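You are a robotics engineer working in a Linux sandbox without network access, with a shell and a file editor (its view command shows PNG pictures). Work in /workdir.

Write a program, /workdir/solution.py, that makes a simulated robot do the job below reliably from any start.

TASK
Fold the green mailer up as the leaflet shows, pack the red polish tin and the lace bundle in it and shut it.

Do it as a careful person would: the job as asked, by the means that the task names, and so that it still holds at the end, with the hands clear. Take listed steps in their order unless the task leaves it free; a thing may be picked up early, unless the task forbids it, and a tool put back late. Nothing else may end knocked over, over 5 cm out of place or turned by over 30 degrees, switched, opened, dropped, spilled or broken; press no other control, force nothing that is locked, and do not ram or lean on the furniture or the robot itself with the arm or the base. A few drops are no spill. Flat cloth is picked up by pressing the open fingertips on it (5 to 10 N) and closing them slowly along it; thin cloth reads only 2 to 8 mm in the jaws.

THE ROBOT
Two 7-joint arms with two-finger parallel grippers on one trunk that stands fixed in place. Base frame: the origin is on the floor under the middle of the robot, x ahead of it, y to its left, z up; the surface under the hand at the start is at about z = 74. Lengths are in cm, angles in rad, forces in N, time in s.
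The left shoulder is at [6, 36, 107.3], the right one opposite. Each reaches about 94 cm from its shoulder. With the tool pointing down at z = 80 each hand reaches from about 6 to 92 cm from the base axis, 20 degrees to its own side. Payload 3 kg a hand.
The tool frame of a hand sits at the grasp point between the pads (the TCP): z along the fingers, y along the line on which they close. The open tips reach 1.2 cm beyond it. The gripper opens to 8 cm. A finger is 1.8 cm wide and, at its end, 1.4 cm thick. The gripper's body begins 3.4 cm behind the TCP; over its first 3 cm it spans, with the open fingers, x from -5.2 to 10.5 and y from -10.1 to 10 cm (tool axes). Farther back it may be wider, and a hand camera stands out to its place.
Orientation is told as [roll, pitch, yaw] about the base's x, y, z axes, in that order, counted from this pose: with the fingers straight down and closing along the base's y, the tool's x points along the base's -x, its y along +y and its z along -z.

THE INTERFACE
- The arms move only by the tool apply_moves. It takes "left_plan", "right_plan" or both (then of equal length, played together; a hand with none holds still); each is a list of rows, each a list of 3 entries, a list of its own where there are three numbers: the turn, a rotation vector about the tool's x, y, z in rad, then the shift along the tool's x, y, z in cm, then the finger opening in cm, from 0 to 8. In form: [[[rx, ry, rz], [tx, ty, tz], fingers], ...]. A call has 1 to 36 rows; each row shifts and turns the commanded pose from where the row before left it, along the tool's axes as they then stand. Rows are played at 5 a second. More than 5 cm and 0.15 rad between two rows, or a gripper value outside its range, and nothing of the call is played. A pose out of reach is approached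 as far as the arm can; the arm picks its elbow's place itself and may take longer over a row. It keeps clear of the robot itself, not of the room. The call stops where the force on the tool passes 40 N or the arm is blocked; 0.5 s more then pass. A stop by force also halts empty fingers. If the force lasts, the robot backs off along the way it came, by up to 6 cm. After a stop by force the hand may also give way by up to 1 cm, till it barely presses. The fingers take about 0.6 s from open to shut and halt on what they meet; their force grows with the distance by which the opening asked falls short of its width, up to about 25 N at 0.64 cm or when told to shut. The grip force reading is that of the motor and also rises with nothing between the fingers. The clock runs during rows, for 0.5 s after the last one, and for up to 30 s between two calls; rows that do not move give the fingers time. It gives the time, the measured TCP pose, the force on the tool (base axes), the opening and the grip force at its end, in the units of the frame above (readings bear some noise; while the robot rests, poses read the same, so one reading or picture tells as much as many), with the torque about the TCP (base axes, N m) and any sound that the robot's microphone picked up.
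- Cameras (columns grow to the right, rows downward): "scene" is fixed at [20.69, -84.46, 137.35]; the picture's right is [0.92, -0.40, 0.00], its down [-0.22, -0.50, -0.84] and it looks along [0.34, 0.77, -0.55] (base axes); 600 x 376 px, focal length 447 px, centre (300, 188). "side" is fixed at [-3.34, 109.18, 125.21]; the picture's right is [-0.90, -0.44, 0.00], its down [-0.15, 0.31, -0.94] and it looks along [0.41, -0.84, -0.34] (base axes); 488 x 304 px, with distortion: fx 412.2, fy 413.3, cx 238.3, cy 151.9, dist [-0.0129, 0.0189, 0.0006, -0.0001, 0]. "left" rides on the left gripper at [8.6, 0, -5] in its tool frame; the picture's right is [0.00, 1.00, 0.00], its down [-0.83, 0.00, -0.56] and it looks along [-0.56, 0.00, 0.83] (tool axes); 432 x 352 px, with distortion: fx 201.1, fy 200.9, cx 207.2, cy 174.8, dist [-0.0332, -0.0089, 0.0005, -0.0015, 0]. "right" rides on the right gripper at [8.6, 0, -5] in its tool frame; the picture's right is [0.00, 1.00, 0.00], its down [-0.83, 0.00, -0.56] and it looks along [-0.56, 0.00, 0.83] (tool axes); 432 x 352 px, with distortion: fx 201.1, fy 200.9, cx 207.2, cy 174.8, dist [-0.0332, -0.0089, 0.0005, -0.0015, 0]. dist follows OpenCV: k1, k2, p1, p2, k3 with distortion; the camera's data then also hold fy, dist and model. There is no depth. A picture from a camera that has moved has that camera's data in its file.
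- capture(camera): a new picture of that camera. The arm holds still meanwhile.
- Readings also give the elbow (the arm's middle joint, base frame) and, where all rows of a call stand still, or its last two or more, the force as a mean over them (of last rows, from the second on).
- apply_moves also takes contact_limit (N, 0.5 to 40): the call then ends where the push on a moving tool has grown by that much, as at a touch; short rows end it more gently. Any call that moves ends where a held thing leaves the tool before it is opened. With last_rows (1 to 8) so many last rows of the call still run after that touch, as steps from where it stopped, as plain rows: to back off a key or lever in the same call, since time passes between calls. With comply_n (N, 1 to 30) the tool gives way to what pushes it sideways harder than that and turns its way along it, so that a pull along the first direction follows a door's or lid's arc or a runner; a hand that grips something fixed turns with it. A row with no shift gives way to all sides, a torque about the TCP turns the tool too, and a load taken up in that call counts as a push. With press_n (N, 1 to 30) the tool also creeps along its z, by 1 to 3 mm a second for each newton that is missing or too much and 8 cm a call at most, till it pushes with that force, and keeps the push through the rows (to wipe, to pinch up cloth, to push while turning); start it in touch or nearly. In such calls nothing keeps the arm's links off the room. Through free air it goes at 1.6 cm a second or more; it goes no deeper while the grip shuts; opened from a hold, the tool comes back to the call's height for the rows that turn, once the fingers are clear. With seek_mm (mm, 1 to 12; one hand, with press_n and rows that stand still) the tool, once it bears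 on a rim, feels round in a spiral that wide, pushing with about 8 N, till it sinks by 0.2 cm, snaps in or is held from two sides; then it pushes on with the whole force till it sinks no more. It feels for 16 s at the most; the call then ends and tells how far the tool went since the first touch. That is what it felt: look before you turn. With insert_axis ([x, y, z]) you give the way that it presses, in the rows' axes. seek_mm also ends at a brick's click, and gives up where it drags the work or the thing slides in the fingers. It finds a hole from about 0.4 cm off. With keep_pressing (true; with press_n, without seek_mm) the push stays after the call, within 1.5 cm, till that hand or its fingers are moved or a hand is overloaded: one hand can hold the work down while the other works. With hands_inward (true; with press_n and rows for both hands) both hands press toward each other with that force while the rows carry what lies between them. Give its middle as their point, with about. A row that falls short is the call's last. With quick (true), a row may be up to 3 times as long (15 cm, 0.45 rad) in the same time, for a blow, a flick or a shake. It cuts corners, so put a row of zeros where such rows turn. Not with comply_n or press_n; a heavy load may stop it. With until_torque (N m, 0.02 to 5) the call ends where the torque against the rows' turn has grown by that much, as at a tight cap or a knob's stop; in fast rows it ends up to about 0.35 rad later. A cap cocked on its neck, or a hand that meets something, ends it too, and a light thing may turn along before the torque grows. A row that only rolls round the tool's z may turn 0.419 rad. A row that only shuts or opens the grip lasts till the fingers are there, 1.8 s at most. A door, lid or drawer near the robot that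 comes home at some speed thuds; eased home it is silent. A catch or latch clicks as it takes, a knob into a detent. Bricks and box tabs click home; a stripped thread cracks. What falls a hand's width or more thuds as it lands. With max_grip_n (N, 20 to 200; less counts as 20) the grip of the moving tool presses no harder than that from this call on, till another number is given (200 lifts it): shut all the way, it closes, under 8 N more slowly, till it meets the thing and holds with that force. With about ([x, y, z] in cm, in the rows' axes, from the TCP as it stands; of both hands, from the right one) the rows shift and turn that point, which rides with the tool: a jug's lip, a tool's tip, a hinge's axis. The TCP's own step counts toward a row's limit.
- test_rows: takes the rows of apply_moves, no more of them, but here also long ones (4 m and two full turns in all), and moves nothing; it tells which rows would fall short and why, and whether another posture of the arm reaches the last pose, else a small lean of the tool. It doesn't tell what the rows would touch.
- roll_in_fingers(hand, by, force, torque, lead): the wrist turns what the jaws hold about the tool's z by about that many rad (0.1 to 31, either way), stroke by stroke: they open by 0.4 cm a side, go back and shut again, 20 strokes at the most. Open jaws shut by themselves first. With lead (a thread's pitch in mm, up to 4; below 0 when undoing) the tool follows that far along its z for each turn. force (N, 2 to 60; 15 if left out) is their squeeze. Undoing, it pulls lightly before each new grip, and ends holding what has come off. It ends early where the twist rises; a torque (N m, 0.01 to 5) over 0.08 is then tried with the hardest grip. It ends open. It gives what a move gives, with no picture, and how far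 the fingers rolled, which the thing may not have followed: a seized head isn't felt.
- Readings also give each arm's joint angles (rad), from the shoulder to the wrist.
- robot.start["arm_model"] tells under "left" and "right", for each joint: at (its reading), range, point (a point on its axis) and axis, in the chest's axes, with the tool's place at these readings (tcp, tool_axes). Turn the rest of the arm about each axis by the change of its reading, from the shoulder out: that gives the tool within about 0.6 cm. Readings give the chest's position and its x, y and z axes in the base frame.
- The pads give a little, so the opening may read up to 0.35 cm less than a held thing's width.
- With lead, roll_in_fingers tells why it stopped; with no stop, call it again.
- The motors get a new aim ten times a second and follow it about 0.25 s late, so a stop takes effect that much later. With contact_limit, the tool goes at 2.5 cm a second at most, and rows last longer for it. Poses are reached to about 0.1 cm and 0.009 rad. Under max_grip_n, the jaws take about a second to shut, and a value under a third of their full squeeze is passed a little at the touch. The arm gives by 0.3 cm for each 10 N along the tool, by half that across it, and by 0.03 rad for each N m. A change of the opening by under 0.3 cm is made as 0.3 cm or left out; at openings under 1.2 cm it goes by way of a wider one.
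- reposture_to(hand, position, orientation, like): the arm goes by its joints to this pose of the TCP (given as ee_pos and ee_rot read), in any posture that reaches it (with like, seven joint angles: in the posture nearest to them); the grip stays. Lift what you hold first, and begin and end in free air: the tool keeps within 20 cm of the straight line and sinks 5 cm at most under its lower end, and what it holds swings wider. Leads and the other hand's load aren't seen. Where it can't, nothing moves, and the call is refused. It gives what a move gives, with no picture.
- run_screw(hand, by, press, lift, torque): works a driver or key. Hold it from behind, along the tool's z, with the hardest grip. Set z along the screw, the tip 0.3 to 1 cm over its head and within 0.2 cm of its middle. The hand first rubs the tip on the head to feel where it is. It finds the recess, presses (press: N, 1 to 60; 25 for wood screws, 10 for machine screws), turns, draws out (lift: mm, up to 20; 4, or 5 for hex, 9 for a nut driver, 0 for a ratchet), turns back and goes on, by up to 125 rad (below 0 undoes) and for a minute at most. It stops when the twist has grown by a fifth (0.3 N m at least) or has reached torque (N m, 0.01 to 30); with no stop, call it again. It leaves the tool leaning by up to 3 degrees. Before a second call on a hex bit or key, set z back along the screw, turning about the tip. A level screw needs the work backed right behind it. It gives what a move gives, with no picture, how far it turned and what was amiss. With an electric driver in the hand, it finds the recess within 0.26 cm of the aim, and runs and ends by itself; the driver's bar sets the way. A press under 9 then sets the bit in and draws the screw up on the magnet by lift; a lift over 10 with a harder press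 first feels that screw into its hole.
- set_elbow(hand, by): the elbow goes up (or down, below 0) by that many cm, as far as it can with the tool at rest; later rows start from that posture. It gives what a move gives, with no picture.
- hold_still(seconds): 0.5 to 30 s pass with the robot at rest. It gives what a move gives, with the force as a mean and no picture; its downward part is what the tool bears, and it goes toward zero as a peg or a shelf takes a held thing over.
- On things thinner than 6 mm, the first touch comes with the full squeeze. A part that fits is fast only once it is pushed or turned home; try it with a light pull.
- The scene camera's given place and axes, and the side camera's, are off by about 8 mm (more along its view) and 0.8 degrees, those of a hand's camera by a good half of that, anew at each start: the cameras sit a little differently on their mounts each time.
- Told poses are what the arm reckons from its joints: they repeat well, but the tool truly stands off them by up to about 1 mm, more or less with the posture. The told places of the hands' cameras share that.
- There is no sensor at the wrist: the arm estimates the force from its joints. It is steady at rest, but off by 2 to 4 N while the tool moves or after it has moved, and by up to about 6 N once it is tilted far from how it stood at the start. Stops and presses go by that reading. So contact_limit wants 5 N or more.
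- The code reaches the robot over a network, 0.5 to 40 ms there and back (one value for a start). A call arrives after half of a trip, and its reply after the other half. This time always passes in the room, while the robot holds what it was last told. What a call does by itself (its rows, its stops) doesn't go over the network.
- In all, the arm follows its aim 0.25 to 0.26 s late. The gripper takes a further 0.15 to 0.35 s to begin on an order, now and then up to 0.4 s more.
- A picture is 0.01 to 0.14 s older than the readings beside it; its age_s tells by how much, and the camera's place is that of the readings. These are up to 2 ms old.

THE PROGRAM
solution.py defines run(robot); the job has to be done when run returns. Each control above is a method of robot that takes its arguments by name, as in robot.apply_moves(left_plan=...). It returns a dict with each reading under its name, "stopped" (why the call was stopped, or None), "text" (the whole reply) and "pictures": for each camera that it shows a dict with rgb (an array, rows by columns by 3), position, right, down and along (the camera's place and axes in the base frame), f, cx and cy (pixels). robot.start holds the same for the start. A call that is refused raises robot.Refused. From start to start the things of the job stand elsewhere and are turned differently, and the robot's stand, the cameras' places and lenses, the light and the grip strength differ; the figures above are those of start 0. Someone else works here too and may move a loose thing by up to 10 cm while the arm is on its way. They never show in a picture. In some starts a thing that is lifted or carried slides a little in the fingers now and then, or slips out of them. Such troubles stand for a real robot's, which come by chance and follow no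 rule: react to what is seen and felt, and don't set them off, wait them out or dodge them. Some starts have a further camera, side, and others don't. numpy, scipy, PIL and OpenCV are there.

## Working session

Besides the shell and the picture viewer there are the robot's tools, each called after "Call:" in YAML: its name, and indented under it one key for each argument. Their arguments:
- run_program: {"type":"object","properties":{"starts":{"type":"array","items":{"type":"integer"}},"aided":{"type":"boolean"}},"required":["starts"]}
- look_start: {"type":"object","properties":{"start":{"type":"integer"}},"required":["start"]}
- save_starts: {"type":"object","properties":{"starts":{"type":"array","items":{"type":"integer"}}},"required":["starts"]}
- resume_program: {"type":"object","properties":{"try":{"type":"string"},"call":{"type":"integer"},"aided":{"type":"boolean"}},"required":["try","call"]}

Start 0 reads:
time_s: 0.0
left_ee_pos: [42.86, 38.09, 105.95]
left_ee_rot: [0.0, 0.0, 0.0]
left_ft_force: [0.0, 0.0, 0.0]
left_wrist_torque: [0.0, 0.0, 0.0]
left_opening: 7.99
left_finger_force: 0.0
left_joint angles: [-0.105, -0.545, 0.045, 2.635, 0.028, 1.051, -0.079]
left_elbow: [-3.22, 34.7, 138.6]
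right_ee_pos: [65.32, -3.95, 97.94]
right_ee_rot: [0.0, 0.0, 0.0]
right_ft_force: [0.0, 0.0, 0.0]
right_wrist_torque: [0.0, 0.0, 0.0]
right_opening: 7.99
right_finger_force: 0.1
right_joint angles: [0.428, 0.469, 0.08, 1.656, -0.042, 1.019, 0.522]
right_elbow: [25.41, -26.39, 131.78]
chest position: [0.0, -0.0, 107.32]
chest axes: [[1.0, 0.0, 0.0], [0.0, 1.0, 0.0], [0.0, 0.0, 1.0]]
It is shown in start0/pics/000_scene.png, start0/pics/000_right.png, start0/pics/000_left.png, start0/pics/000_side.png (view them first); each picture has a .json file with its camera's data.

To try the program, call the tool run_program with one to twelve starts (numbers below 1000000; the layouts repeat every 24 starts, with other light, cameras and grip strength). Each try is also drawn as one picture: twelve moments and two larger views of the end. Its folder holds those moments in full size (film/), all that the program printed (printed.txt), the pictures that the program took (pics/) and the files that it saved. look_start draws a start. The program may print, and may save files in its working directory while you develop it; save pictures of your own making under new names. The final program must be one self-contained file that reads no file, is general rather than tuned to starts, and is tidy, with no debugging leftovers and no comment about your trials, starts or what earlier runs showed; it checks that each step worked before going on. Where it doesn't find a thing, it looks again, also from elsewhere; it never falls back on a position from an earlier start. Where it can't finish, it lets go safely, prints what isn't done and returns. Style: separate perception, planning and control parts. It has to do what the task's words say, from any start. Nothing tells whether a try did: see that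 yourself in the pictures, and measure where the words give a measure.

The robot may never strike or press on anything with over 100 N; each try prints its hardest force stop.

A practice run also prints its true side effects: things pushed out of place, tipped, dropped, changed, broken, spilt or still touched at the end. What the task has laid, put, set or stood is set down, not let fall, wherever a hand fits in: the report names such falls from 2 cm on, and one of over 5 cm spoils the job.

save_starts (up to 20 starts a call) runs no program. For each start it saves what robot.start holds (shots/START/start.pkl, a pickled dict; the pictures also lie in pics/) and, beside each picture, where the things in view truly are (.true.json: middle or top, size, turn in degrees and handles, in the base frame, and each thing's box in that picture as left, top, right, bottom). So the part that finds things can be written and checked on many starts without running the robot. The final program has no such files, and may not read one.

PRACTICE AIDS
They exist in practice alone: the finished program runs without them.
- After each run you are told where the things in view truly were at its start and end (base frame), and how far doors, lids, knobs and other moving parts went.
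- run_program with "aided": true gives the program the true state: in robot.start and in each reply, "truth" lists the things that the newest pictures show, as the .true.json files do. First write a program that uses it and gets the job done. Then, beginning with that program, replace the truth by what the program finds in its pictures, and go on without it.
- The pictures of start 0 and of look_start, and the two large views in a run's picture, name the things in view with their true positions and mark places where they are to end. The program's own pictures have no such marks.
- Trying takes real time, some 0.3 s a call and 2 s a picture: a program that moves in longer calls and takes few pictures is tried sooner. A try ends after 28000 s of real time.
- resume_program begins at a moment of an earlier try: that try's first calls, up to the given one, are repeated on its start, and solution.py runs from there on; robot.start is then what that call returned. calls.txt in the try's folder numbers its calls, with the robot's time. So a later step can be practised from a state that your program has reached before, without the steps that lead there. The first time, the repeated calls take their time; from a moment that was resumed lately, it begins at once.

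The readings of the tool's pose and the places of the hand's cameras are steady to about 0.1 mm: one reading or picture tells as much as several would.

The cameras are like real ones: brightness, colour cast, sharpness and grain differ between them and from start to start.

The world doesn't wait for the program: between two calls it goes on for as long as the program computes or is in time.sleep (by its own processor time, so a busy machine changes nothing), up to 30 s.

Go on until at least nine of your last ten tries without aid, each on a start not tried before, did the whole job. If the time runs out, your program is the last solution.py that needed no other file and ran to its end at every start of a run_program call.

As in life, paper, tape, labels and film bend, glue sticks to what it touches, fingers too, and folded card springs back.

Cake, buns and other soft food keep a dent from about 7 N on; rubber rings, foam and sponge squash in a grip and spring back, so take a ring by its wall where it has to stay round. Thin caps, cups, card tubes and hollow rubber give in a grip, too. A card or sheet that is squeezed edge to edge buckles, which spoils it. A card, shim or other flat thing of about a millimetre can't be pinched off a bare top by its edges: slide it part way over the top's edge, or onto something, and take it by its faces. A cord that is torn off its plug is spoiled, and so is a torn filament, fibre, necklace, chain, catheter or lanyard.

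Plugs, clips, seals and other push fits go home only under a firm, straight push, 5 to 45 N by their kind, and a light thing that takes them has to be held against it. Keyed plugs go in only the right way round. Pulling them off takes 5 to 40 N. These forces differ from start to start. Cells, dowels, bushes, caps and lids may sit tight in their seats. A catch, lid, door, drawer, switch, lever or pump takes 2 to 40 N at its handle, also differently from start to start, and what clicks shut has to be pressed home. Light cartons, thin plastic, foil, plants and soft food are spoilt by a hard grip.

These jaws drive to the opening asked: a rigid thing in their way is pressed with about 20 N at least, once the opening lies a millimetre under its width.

```bash
cd /workdir; ls -laR . | head -50; cat start0/pics/*.json; nproc; free -g; python3 -V
```

```text
.:
total 16
drwxr-xr-x  4 agent agent 4096 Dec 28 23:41 .
drwxr-xr-x 22 root  root  4096 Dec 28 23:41 ..
drwxr-xr-x  2 agent agent 4096 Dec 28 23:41 pics
drwxr-xr-x  3 agent agent 4096 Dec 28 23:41 start0

./pics:
total 8
drwxr-xr-x 2 agent agent 4096 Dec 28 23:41 .
drwxr-xr-x 4 agent agent 4096 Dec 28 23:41 ..

./start0:
total 12
drwxr-xr-x 3 agent agent 4096 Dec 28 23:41 .
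drwxr-xr-x 4 agent agent 4096 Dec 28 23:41 ..
drwxr-xr-x 2 agent agent 4096 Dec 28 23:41 pics

./start0/pics:
total 992
drwxr-xr-x 2 agent agent   4096 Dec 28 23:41 .
drwxr-xr-x 3 agent agent   4096 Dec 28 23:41 ..
-rw-r--r-- 1 agent agent    273 Jan  1  1970 000_left.json
-rw-r--r-- 1 agent agent 241541 Jan  1  1970 000_left.png
-rw-r--r-- 1 agent agent    273 Jan  1  1970 000_right.json
-rw-r--r-- 1 agent agent 203056 Jan  1  1970 000_right.png
-rw-r--r-- 1 agent agent    196 Jan  1  1970 000_scene.json
-rw-r--r-- 1 agent agent 335678 Jan  1  1970 000_scene.png
-rw-r--r-- 1 agent agent    273 Jan  1  1970 000_side.json
-rw-r--r-- 1 agent agent 206013 Jan  1  1970 000_side.png
{"position": [34.28, 38.11, 110.99], "right": [-0.0003, 1.0, -0.0007], "down": [0.827, 0.0006, 0.5623], "along": [0.5623, -0.0004, -0.827], "f": 201.1, "cx": 207.2, "cy": 174.8, "fy": 200.9, "dist": [-0.0332, -0.0089, 0.0005, -0.0015, 0], "model": "radial", "age_s": 0.094}{"position": [56.51, -3.94, 102.91], "right": [0.0002, 1.0, -0.0011], "down": [0.8269, 0.0004, 0.5622], "along": [0.5622, -0.0009, -0.827], "f": 201.1, "cx": 207.2, "cy": 174.8, "fy": 200.9, "dist": [-0.0332, -0.0089, 0.0005, -0.0015, 0], "model": "radial", "age_s": 0.105}{"position": [20.69, -84.46, 137.35], "right": [0.9154, -0.4025, 0.0], "down": [-0.2197, -0.4998, -0.8378], "along": [0.3372, 0.767, -0.5459], "f": 447.2, "cx": 300.0, "cy": 188.0, "age_s": 0.082}{"position": [-3.34, 109.18, 125.21], "right": [-0.898, -0.4399, 0.0], "down": [-0.15, 0.3062, -0.9401], "along": [0.4136, -0.8442, -0.3409], "f": 412.2, "cx": 238.3, "cy": 151.9, "fy": 413.3, "dist": [-0.0129, 0.0189, 0.0006, -0.0001, 0], "model": "radial", "age_s": 0.11}2
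               total        used        free      shared  buff/cache   available
Mem:               3           0           3           0           0           3
Swap:              0           0           0
Python 3.13.15
```

View /workdir/start0/pics/000_scene.png

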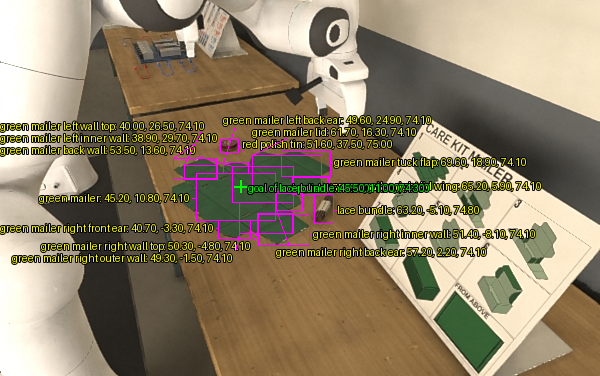

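View /workdir/start0/pics/000_right.png

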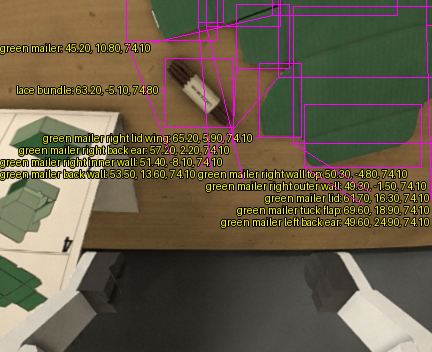

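View /workdir/start0/pics/000_left.png

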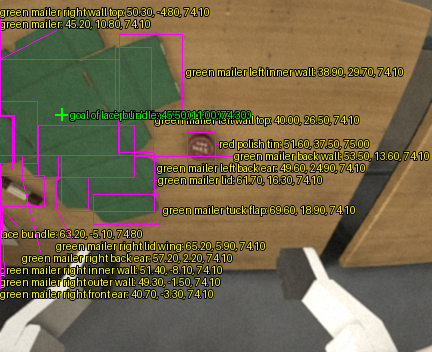

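View /workdir/start0/pics/000_side.png

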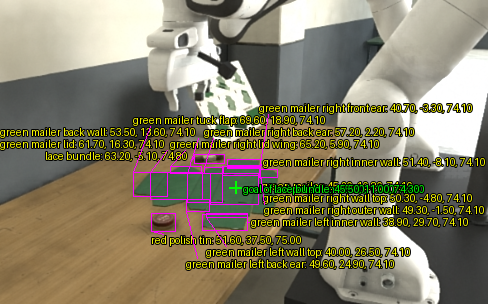

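Call:
save_starts:
  starts: [0,1,2,3,4,5,6,7,8,9,10,11,12,13,14,15,16,17,18,19]

```text
shots/0: start.pkl, pics/000_scene.true.json, pics/000_right.true.json, pics/000_left.true.json, pics/000_side.true.json
shots/1: start.pkl, pics/000_scene.true.json, pics/000_right.true.json, pics/000_left.true.json, pics/000_side.true.json
shots/2: start.pkl, pics/000_scene.true.json, pics/000_right.true.json, pics/000_left.true.json, pics/000_side.true.json
shots/3: start.pkl, pics/000_scene.true.json, pics/000_right.true.json, pics/000_left.true.json, pics/000_side.true.json
shots/4: start.pkl, pics/000_scene.true.json, pics/000_right.true.json, pics/000_left.true.json, pics/000_side.true.json
shots/5: start.pkl, pics/000_scene.true.json, pics/000_right.true.json, pics/000_left.true.json, pics/000_side.true.json
shots/6: start.pkl, pics/000_scene.true.json, pics/000_right.true.json, pics/000_left.true.json, pics/000_side.true.json
shots/7: start.pkl, pics/000_scene.true.json, pics/000_right.true.json, pics/000_left.true.json, pics/000_side.true.json
shots/8: start.pkl, pics/000_scene.true.json, pics/000_right.true.json, pics/000_left.true.json, pics/000_side.true.json
shots/9: start.pkl, pics/000_scene.true.json, pics/000_right.true.json, pics/000_left.true.json, pics/000_side.true.json
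shots/10: start.pkl, pics/000_scene.true.json, pics/000_right.true.json, pics/000_left.true.json, pics/000_side.true.json
shots/11: start.pkl, pics/000_scene.true.json, pics/000_right.true.json, pics/000_left.true.json, pics/000_side.true.json
shots/12: start.pkl, pics/000_scene.true.json, pics/000_right.true.json, pics/000_left.true.json, pics/000_side.true.json
shots/13: start.pkl, pics/000_scene.true.json, pics/000_right.true.json, pics/000_left.true.json, pics/000_side.true.json
shots/14: start.pkl, pics/000_scene.true.json, pics/000_right.true.json, pics/000_left.true.json, pics/000_side.true.json
shots/15: start.pkl, pics/000_scene.true.json, pics/000_right.true.json, pics/000_left.true.json, pics/000_side.true.json
shots/16: start.pkl, pics/000_scene.true.json, pics/000_right.true.json, pics/000_left.true.json, pics/000_side.true.json
shots/17: start.pkl, pics/000_scene.true.json, pics/000_right.true.json, pics/000_left.true.json, pics/000_side.true.json
shots/18: start.pkl, pics/000_scene.true.json, pics/000_right.true.json, pics/000_left.true.json, pics/000_side.true.json
shots/19: start.pkl, pics/000_scene.true.json, pics/000_right.true.json, pics/000_left.true.json, pics/000_side.true.json
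```

Call:
save_starts:
  starts: [20,21,22,23]

```text
shots/20: start.pkl, pics/000_scene.true.json, pics/000_right.true.json, pics/000_left.true.json, pics/000_side.true.json
shots/21: start.pkl, pics/000_scene.true.json, pics/000_right.true.json, pics/000_left.true.json, pics/000_side.true.json
shots/22: start.pkl, pics/000_scene.true.json, pics/000_right.true.json, pics/000_left.true.json, pics/000_side.true.json
shots/23: start.pkl, pics/000_scene.true.json, pics/000_right.true.json, pics/000_left.true.json, pics/000_side.true.json
```

```bash
cd /workdir; ls -la shots/0 shots/0/pics; cat shots/0/pics/000_scene.true.json; python3 -c "
import pickle
s=pickle.load(open('shots/0/start.pkl','rb'))
for k,v in s.items():
    if k=='pictures':
        for c,p in v.items(): print(c,{a:(b if a!='rgb' else b.shape) for a,b in p.items()})
    else: print(k,v)
"; pip list 2>/dev/null
```

```text
shots/0:
total 2004
drwxr-xr-x  3 agent agent    4096 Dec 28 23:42 .
drwxr-xr-x 26 agent agent    4096 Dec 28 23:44 ..
drwxr-xr-x  2 agent agent    4096 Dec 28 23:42 pics
-rw-r--r--  1 agent agent 2039563 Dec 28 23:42 start.pkl

shots/0/pics:
total 948
drwxr-xr-x 2 agent agent   4096 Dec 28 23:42 .
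drwxr-xr-x 3 agent agent   4096 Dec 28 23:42 ..
-rw-r--r-- 1 agent agent    273 Jan  1  1970 000_left.json
-rw-r--r-- 1 agent agent 225645 Jan  1  1970 000_left.png
-rw-r--r-- 1 agent agent   3369 Jan  1  1970 000_left.true.json
-rw-r--r-- 1 agent agent    273 Jan  1  1970 000_right.json
-rw-r--r-- 1 agent agent 192331 Jan  1  1970 000_right.png
-rw-r--r-- 1 agent agent   3257 Jan  1  1970 000_right.true.json
-rw-r--r-- 1 agent agent    196 Jan  1  1970 000_scene.json
-rw-r--r-- 1 agent agent 323383 Jan  1  1970 000_scene.png
-rw-r--r-- 1 agent agent   3387 Jan  1  1970 000_scene.true.json
-rw-r--r-- 1 agent agent    273 Jan  1  1970 000_side.json
-rw-r--r-- 1 agent agent 183300 Jan  1  1970 000_side.png
-rw-r--r-- 1 agent agent   3387 Jan  1  1970 000_side.true.json
{"time_s": 0.0, "things": [{"name": "green mailer", "centre": [45.2, 10.8, 74.1], "size": [19.6, 11.3, 0.3], "yaw": -72.0, "tilt": 0, "foot_top_z": [74.0, 74.3], "box": [196, 173, 275, 220]}, {"name": "red polish tin", "centre": [51.6, 37.5, 75.0], "size": [5.4, 5.4, 2.0], "yaw": 73.0, "tilt": 0, "foot_top_z": [74.0, 76.0], "box": [220, 139, 238, 152]}, {"name": "green mailer inside", "top": [45.5, 11.0, 74.3], "size": [15.2, 8.6], "yaw": -72.0}, {"name": "lace bundle", "centre": [63.2, -5.1, 74.8], "size": [10.2, 2.4, 1.7], "yaw": -134.0, "tilt": 0, "foot_top_z": [74.0, 75.7], "box": [314, 194, 333, 223]}, {"name": "green mailer right lid wing", "centre": [65.2, 5.9, 74.1], "handles": [[67.0, 4.1, 74.1]], "moves": "turns", "axis": [-0.95, -0.31, 0.0], "pivot": [64.3, 8.0, 74.1], "now": 0.0, "shut_open": [90.0, 0.0], "box": [292, 177, 328, 194]}, {"name": "green mailer right back ear", "centre": [57.2, 2.2, 74.1], "handles": [[57.4, 0.2, 74.1]], "moves": "turns", "axis": [-0.95, -0.31, 0.0], "pivot": [56.6,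 4.6, 74.1], "now": 0.0, "shut_open": [90.0, 0.0], "box": [276, 193, 302, 210]}, {"name": "green mailer right inner wall", "centre": [51.4, -8.1, 74.1], "handles": [[52.2, -10.3, 74.1]], "moves": "turns", "axis": [-0.95, -0.31, 0.0], "pivot": [50.4, -5.1, 74.1], "now": 0.0, "shut_open": [90.0, 0.0], "box": [258, 214, 309, 245]}, {"name": "green mailer right wall top", "centre": [50.3, -4.8, 74.1], "moves": "turns", "axis": [-0.95, -0.31, 0.0], "pivot": [50.2, -4.5, 74.1], "now": 0.0, "shut_open": [90.0, 0.0], "box": [257, 213, 292, 233]}, {"name": "green mailer right outer wall", "centre": [49.3, -1.5, 74.1], "moves": "turns", "axis": [-0.95, -0.31, 0.0], "pivot": [48.3, 1.5, 74.1], "now": -0.0, "shut_open": [90.0, 0.0], "box": [239, 202, 293, 233]}, {"name": "green mailer lid", "centre": [61.7, 16.3, 74.1], "moves": "turns", "axis": [0.31, -0.95, 0.0], "pivot": [56.5, 14.6, 74.1], "now": -0.0, "shut_open": [90.0, 0.0], "box": [252, 155, 321, 191]}, {"name": "green mailer back wall", "centre": [53.5, 13.6, 74.1], "moves": "turns", "axis": [0.31, -0.95, 0.0], "pivot": [50.5, 12.6, 74.1], "now": -0.0, "shut_open": [90.0, 0.0], "box": [232, 166, 293, 202]}, {"name": "green mailer left inner wall", "centre": [38.9, 29.7, 74.1], "handles": [[38.2, 31.9, 74.1]], "moves": "turns", "axis": [0.95, 0.31, 0.0], "pivot": [39.9, 26.8, 74.1], "now": 0.0, "shut_open": [90.0, 0.0], "box": [173, 158, 216, 178]}, {"name": "green mailer tuck flap", "centre": [69.6, 18.9, 74.1], "handles": [[71.5, 19.5, 74.1]], "moves": "turns", "axis": [0.31, -0.95, 0.0], "pivot": [66.9, 18.0, 74.1], "now": -0.0, "shut_open": [90.0, 0.0], "box": [281, 151, 330, 176]}, {"name": "green mailer left wall top", "centre": [40.0, 26.5, 74.1], "moves": "turns", "axis": [0.95, 0.31, 0.0], "pivot": [40.1, 26.1, 74.1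], "now": 0.0, "shut_open": [90.0, 0.0], "box": [184, 165, 217, 179]}, {"name": "green mailer right front ear", "centre": [40.7, -3.3, 74.1], "handles": [[41.7, -5.0, 74.1]], "moves": "turns", "axis": [-0.95, -0.31, 0.0], "pivot": [39.7, -1.0, 74.1], "now": -0.0, "shut_open": [90.0, 0.0], "box": [218, 220, 250, 238]}, {"name": "green mailer left back ear", "centre": [49.6, 24.9, 74.1], "handles": [[48.6, 26.7, 74.1]], "moves": "turns", "axis": [0.95, 0.31, 0.0], "pivot": [50.6, 22.6, 74.1], "now": 0.0, "shut_open": [90.0, 0.0], "box": [223, 162, 248, 173]}]}stopped None
text time_s: 0.0
left_ee_pos: [42.86, 38.09, 105.95]
left_ee_rot: [0.0, 0.0, 0.0]
left_ft_force: [0.0, 0.0, 0.0]
left_wrist_torque: [0.0, 0.0, 0.0]
left_opening: 7.99
left_finger_force: 0.0
left_joint angles: [-0.105, -0.545, 0.045, 2.635, 0.028, 1.051, -0.079]
left_elbow: [-3.22, 34.7, 138.6]
right_ee_pos: [65.32, -3.95, 97.94]
right_ee_rot: [0.0, 0.0, 0.0]
right_ft_force: [0.0, 0.0, 0.0]
right_wrist_torque: [0.0, 0.0, 0.0]
right_opening: 7.99
right_finger_force: 0.1
right_joint angles: [0.428, 0.469, 0.08, 1.656, -0.042, 1.019, 0.522]
right_elbow: [25.41, -26.39, 131.78]
chest position: [0.0, -0.0, 107.32]
chest axes: [[1.0, 0.0, 0.0], [0.0, 1.0, 0.0], [0.0, 0.0, 1.0]]
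time_s 0.0
left_ee_pos [42.86, 38.09, 105.95]
left_ee_rot [0.0, 0.0, 0.0]
left_ft_force [0.0, 0.0, 0.0]
left_wrist_torque [0.0, 0.0, 0.0]
left_opening 7.99
left_finger_force 0.0
left_joint angles [-0.105, -0.545, 0.045, 2.635, 0.028, 1.051, -0.079]
left_elbow [-3.22, 34.7, 138.6]
right_ee_pos [65.32, -3.95, 97.94]
right_ee_rot [0.0, 0.0, 0.0]
right_ft_force [0.0, 0.0, 0.0]
right_wrist_torque [0.0, 0.0, 0.0]
right_opening 7.99
right_finger_force 0.1
right_joint angles [0.428, 0.469, 0.08, 1.656, -0.042, 1.019, 0.522]
right_elbow [25.41, -26.39, 131.78]
chest position [0.0, -0.0, 107.32]
chest axes [[1.0, 0.0, 0.0], [0.0, 1.0, 0.0], [0.0, 0.0, 1.0]]
scene {'position': array([ 20.69, -84.46, 137.35]), 'right': array([ 0.9154, -0.4025,  0.    ]), 'down': array([-0.2197, -0.4998, -0.8378]), 'along': array([ 0.3372,  0.767 , -0.5459]), 'f': 447.2, 'cx': 300.0, 'cy': 188.0, 'age_s': 0.082, 'rgb': (376, 600, 3)}
right {'position': array([ 56.51,  -3.94, 102.91]), 'right': array([ 2.0e-04,  1.0e+00, -1.1e-03]), 'down': array([8.269e-01, 4.000e-04, 5.622e-01]), 'along': array([ 0.5622, -0.0009, -0.827 ]), 'f': 201.1, 'cx': 207.2, 'cy': 174.8, 'fy': 200.9, 'dist': array([-0.0332, -0.0089,  0.0005, -0.0015,  0.    ]), 'model': 'radial', 'age_s': 0.105, 'rgb': (352, 432, 3)}
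left {'position': array([ 34.28,  38.11, 110.99]), 'right': array([-3.e-04,  1.e+00, -7.e-04]), 'down': array([8.270e-01, 6.000e-04, 5.623e-01]), 'along': array([ 5.623e-01, -4.000e-04, -8.270e-01]), 'f': 201.1, 'cx': 207.2, 'cy': 174.8, 'fy': 200.9, 'dist': array([-0.0332, -0.0089,  0.0005, -0.0015,  0.    ]), 'model': 'radial', 'age_s': 0.094, 'rgb': (352, 432, 3)}
side {'position': array([ -3.34, 109.18, 125.21]), 'right': array([-0.898 , -0.4399,  0.    ]), 'down': array([-0.15  ,  0.3062, -0.9401]), 'along': array([ 0.4136, -0.8442, -0.3409]), 'f': 412.2, 'cx': 238.3, 'cy': 151.9, 'fy': 413.3, 'dist': array([-0.0129,  0.0189,  0.0006, -0.0001,  0.    ]), 'model': 'radial', 'age_s': 0.11, 'rgb': (304, 488, 3)}
arm_model {'left': {'at': [-0.10472, -0.54437, 0.04538, 2.6351, 0.02723, 1.05104, -0.07906], 'range': [[-2.86234, 2.86234], [-1.72788, 1.72788], [-2.86234, 2.86234], [0.10472, 3.03687], [-2.86234, 2.86234], [-0.57596, 3.12414], [-3.64774, 2.07694]], 'point': [[6.0, 36.0, 0.0], [6.0, 36.0, 0.0], [-10.28, 34.29, 27.03], [-3.23, 34.65, 31.3], [34.09, 37.4, 19.37], [34.09, 37.4, 19.37], [42.86, 38.1, 8.67]], 'axis': [[0.0, 0.0, -1.0], [-0.1045, 0.9945, 0.0], [0.5151, 0.0541, -0.8554], [-0.0659, 0.9976, 0.0235], [-0.865, -0.0688, 0.497], [-0.0793, 0.9968, -0.0001], [0.0003, 0.0001, 1.0]], 'slides': [False, False, False, False, False, False, False], 'tcp': [42.86, 38.09, -1.33], 'tool_axes': [[-1.0, -0.0004, 0.0003], [-0.0004, 1.0, -0.0001], [-0.0003, -0.0001, -1.0]]}, 'right': {'at': [0.42708, 0.46914, 0.08011, 1.65579, -0.04259, 1.01875, 0.52116], 'range': [[-2.86234, 2.86234], [-1.72788, 1.72788], [-2.86234, 2.86234], [0.10472, 3.03687], [-2.86234, 2.86234], [-0.57596, 3.12414], [-3.64774, 2.07694]], 'point': [[6.0, -36.0, 0.0], [6.0, -36.0, 0.0], [19.0, -30.08, 28.19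], [25.41, -26.44, 24.47], [57.68, -8.32, 11.33], [57.68, -8.32, 11.33], [65.31, -3.95, 0.63]], 'axis': [[0.0, 0.0, 1.0], [-0.4143, 0.9101, 0.0], [0.4115, 0.1873, 0.8919], [-0.4779, 0.8777, 0.0362], [0.7384, 0.4237, -0.5247], [-0.4978, 0.8673, -0.0001], [-0.0002, -0.0003, -1.0]], 'slides': [False, False, False, False, False, False, False], 'tcp': [65.31, -3.95, -9.37], 'tool_axes': [[-1.0, 0.0002, 0.0002], [0.0002, 1.0, -0.0003], [-0.0002, -0.0003, -1.0]]}}
```

```bash
cd /workdir; mkdir -p tmp; python3 -c "
import cv2,numpy as np
im=cv2.imread('shots/0/pics/000_scene.png'); cv2.imwrite('tmp/a.png',cv2.resize(im,None,fx=2.5,fy=2.5,interpolation=cv2.INTER_CUBIC))
ims=[cv2.resize(cv2.imread(f'shots/{i}/pics/000_scene.png'),(480,300),interpolation=cv2.INTER_AREA) for i in range(24)]
cv2.imwrite('tmp/b.png',np.vstack([np.hstack(ims[r*4:r*4+4]) for r in range(3)]))
cv2.imwrite('tmp/c.png',np.vstack([np.hstack(ims[r*4:r*4+4]) for r in range(3,6)]))
"; python3 -c "import scipy,cv2,numpy,PIL;print(scipy.__version__,cv2.__version__,numpy.__version__)"; python3 -c "import matplotlib"; python3 -c "import mujoco"; which gcc g++
```

```text
1.16.1 4.12.0 2.3.5Traceback (most recent call last):
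  File "<string>", line 1, in <module>
    import matplotlib
ModuleNotFoundError: No module named 'matplotlib'
which: no gcc in (/usr/local/sbin:/usr/local/bin:/usr/sbin:/usr/bin:/sbin:/bin)
which: no g++ in (/usr/local/sbin:/usr/local/bin:/usr/sbin:/usr/bin:/sbin:/bin)
```

View /workdir/tmp/a.png

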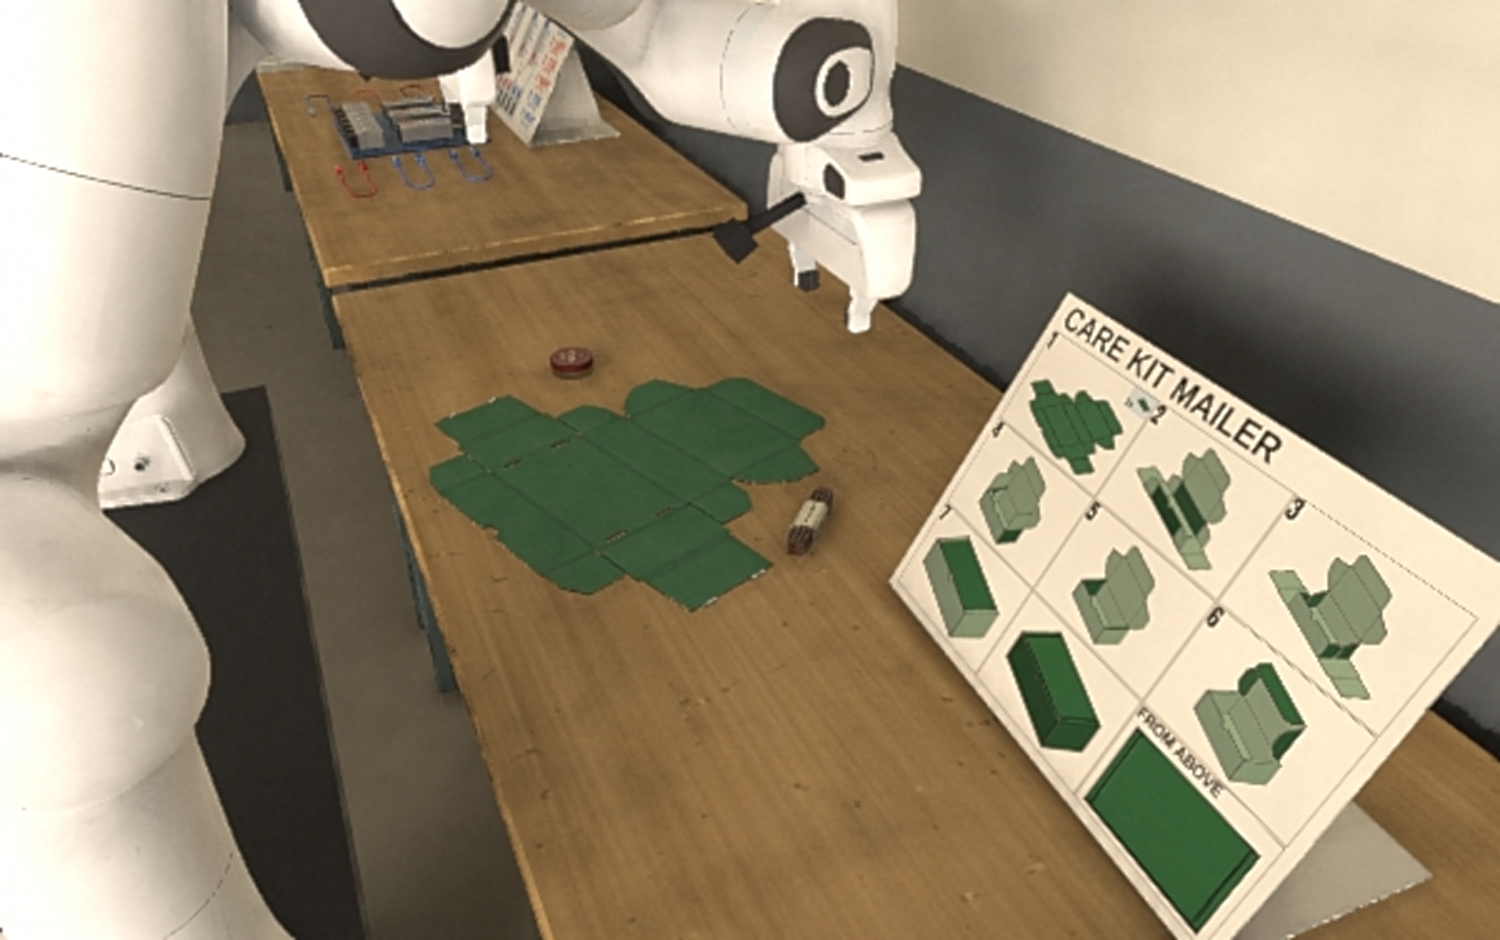

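View /workdir/tmp/b.png

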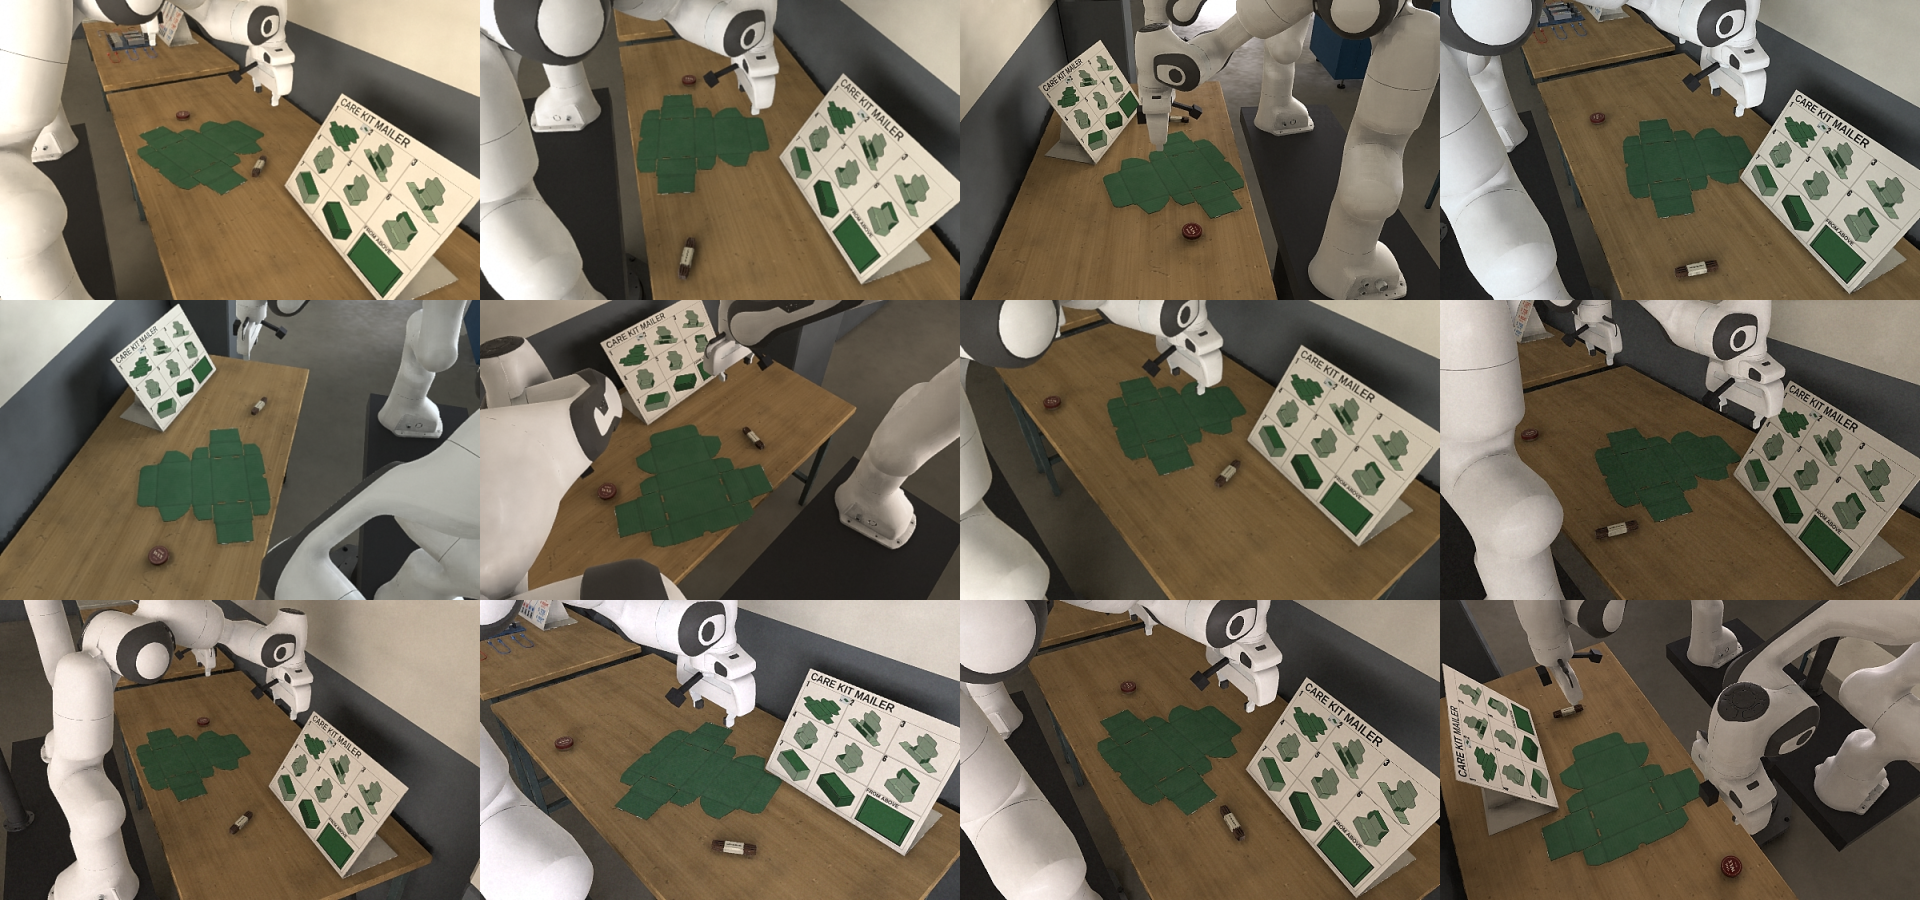

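View /workdir/tmp/c.png

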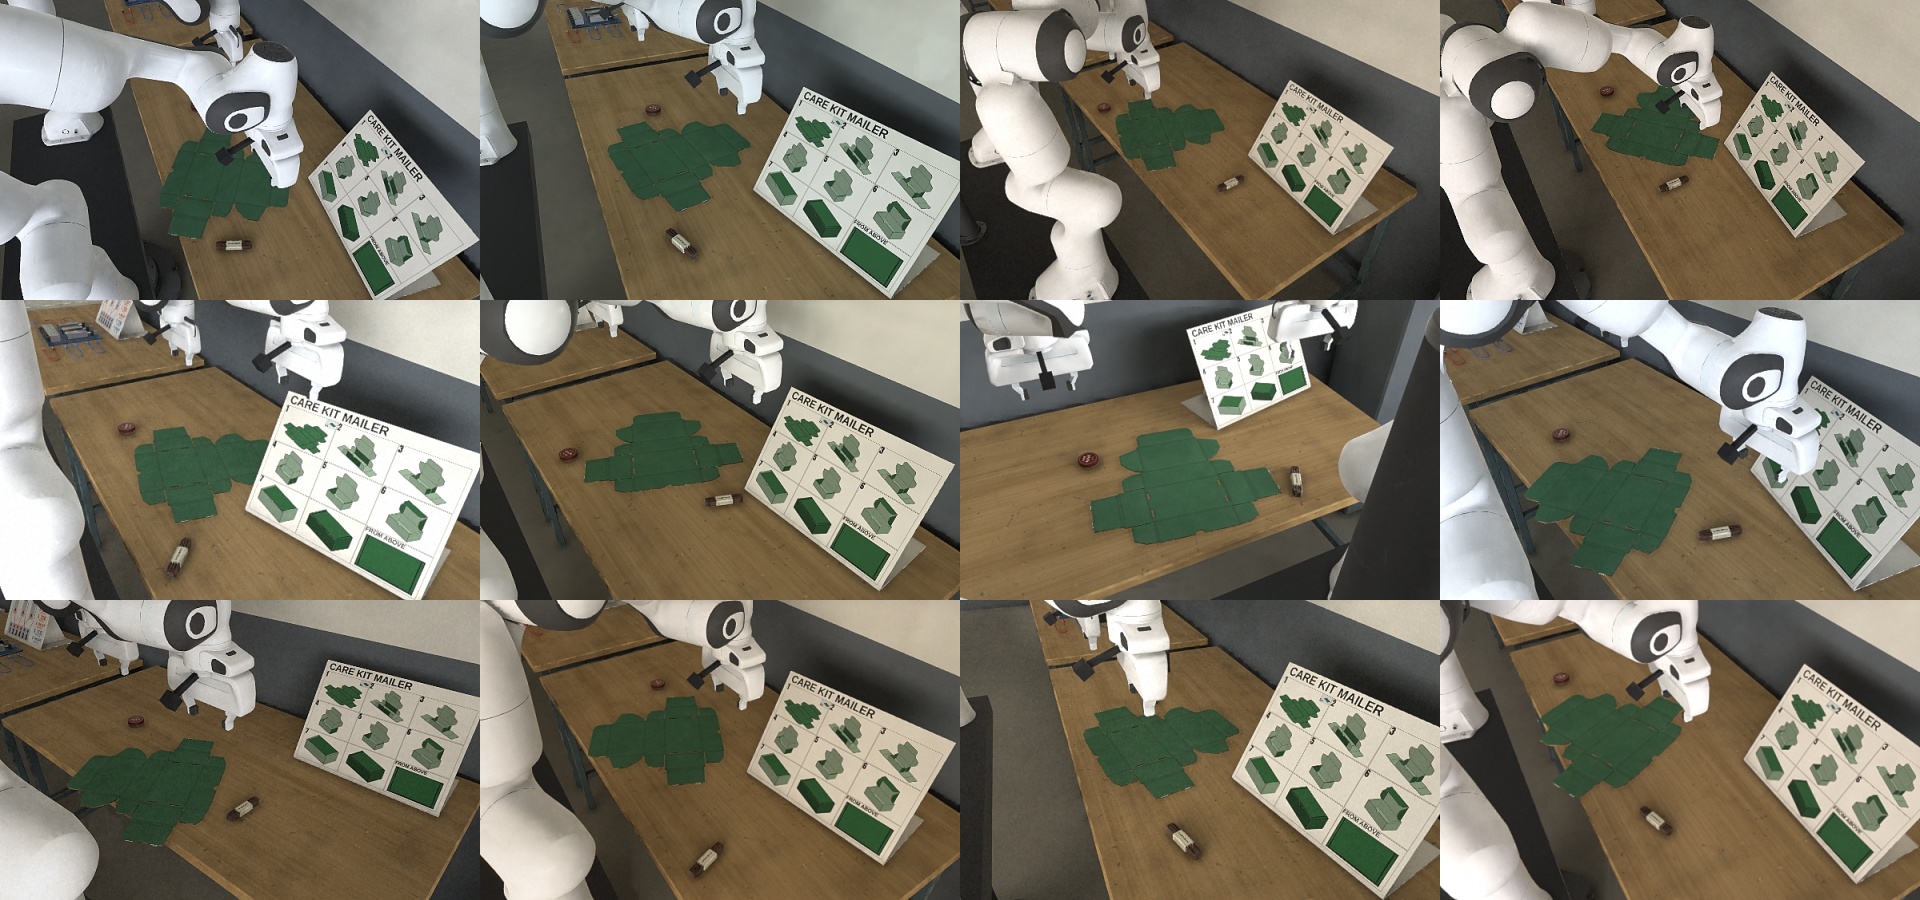

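```bash
cd /workdir; python3 - <<'E'
import cv2,numpy as np
im=cv2.imread('shots/0/pics/000_scene.png')
src=np.float32([[427,117],[625,240],[497,405],[356,232]])
im=cv2.imread('shots/16/pics/000_scene.png')
cv2.imwrite('tmp/a.png',cv2.resize(im[100:376,295:600],None,fx=4.5,fy=4.5,interpolation=cv2.INTER_CUBIC))
E
```

```text
(no output)
```

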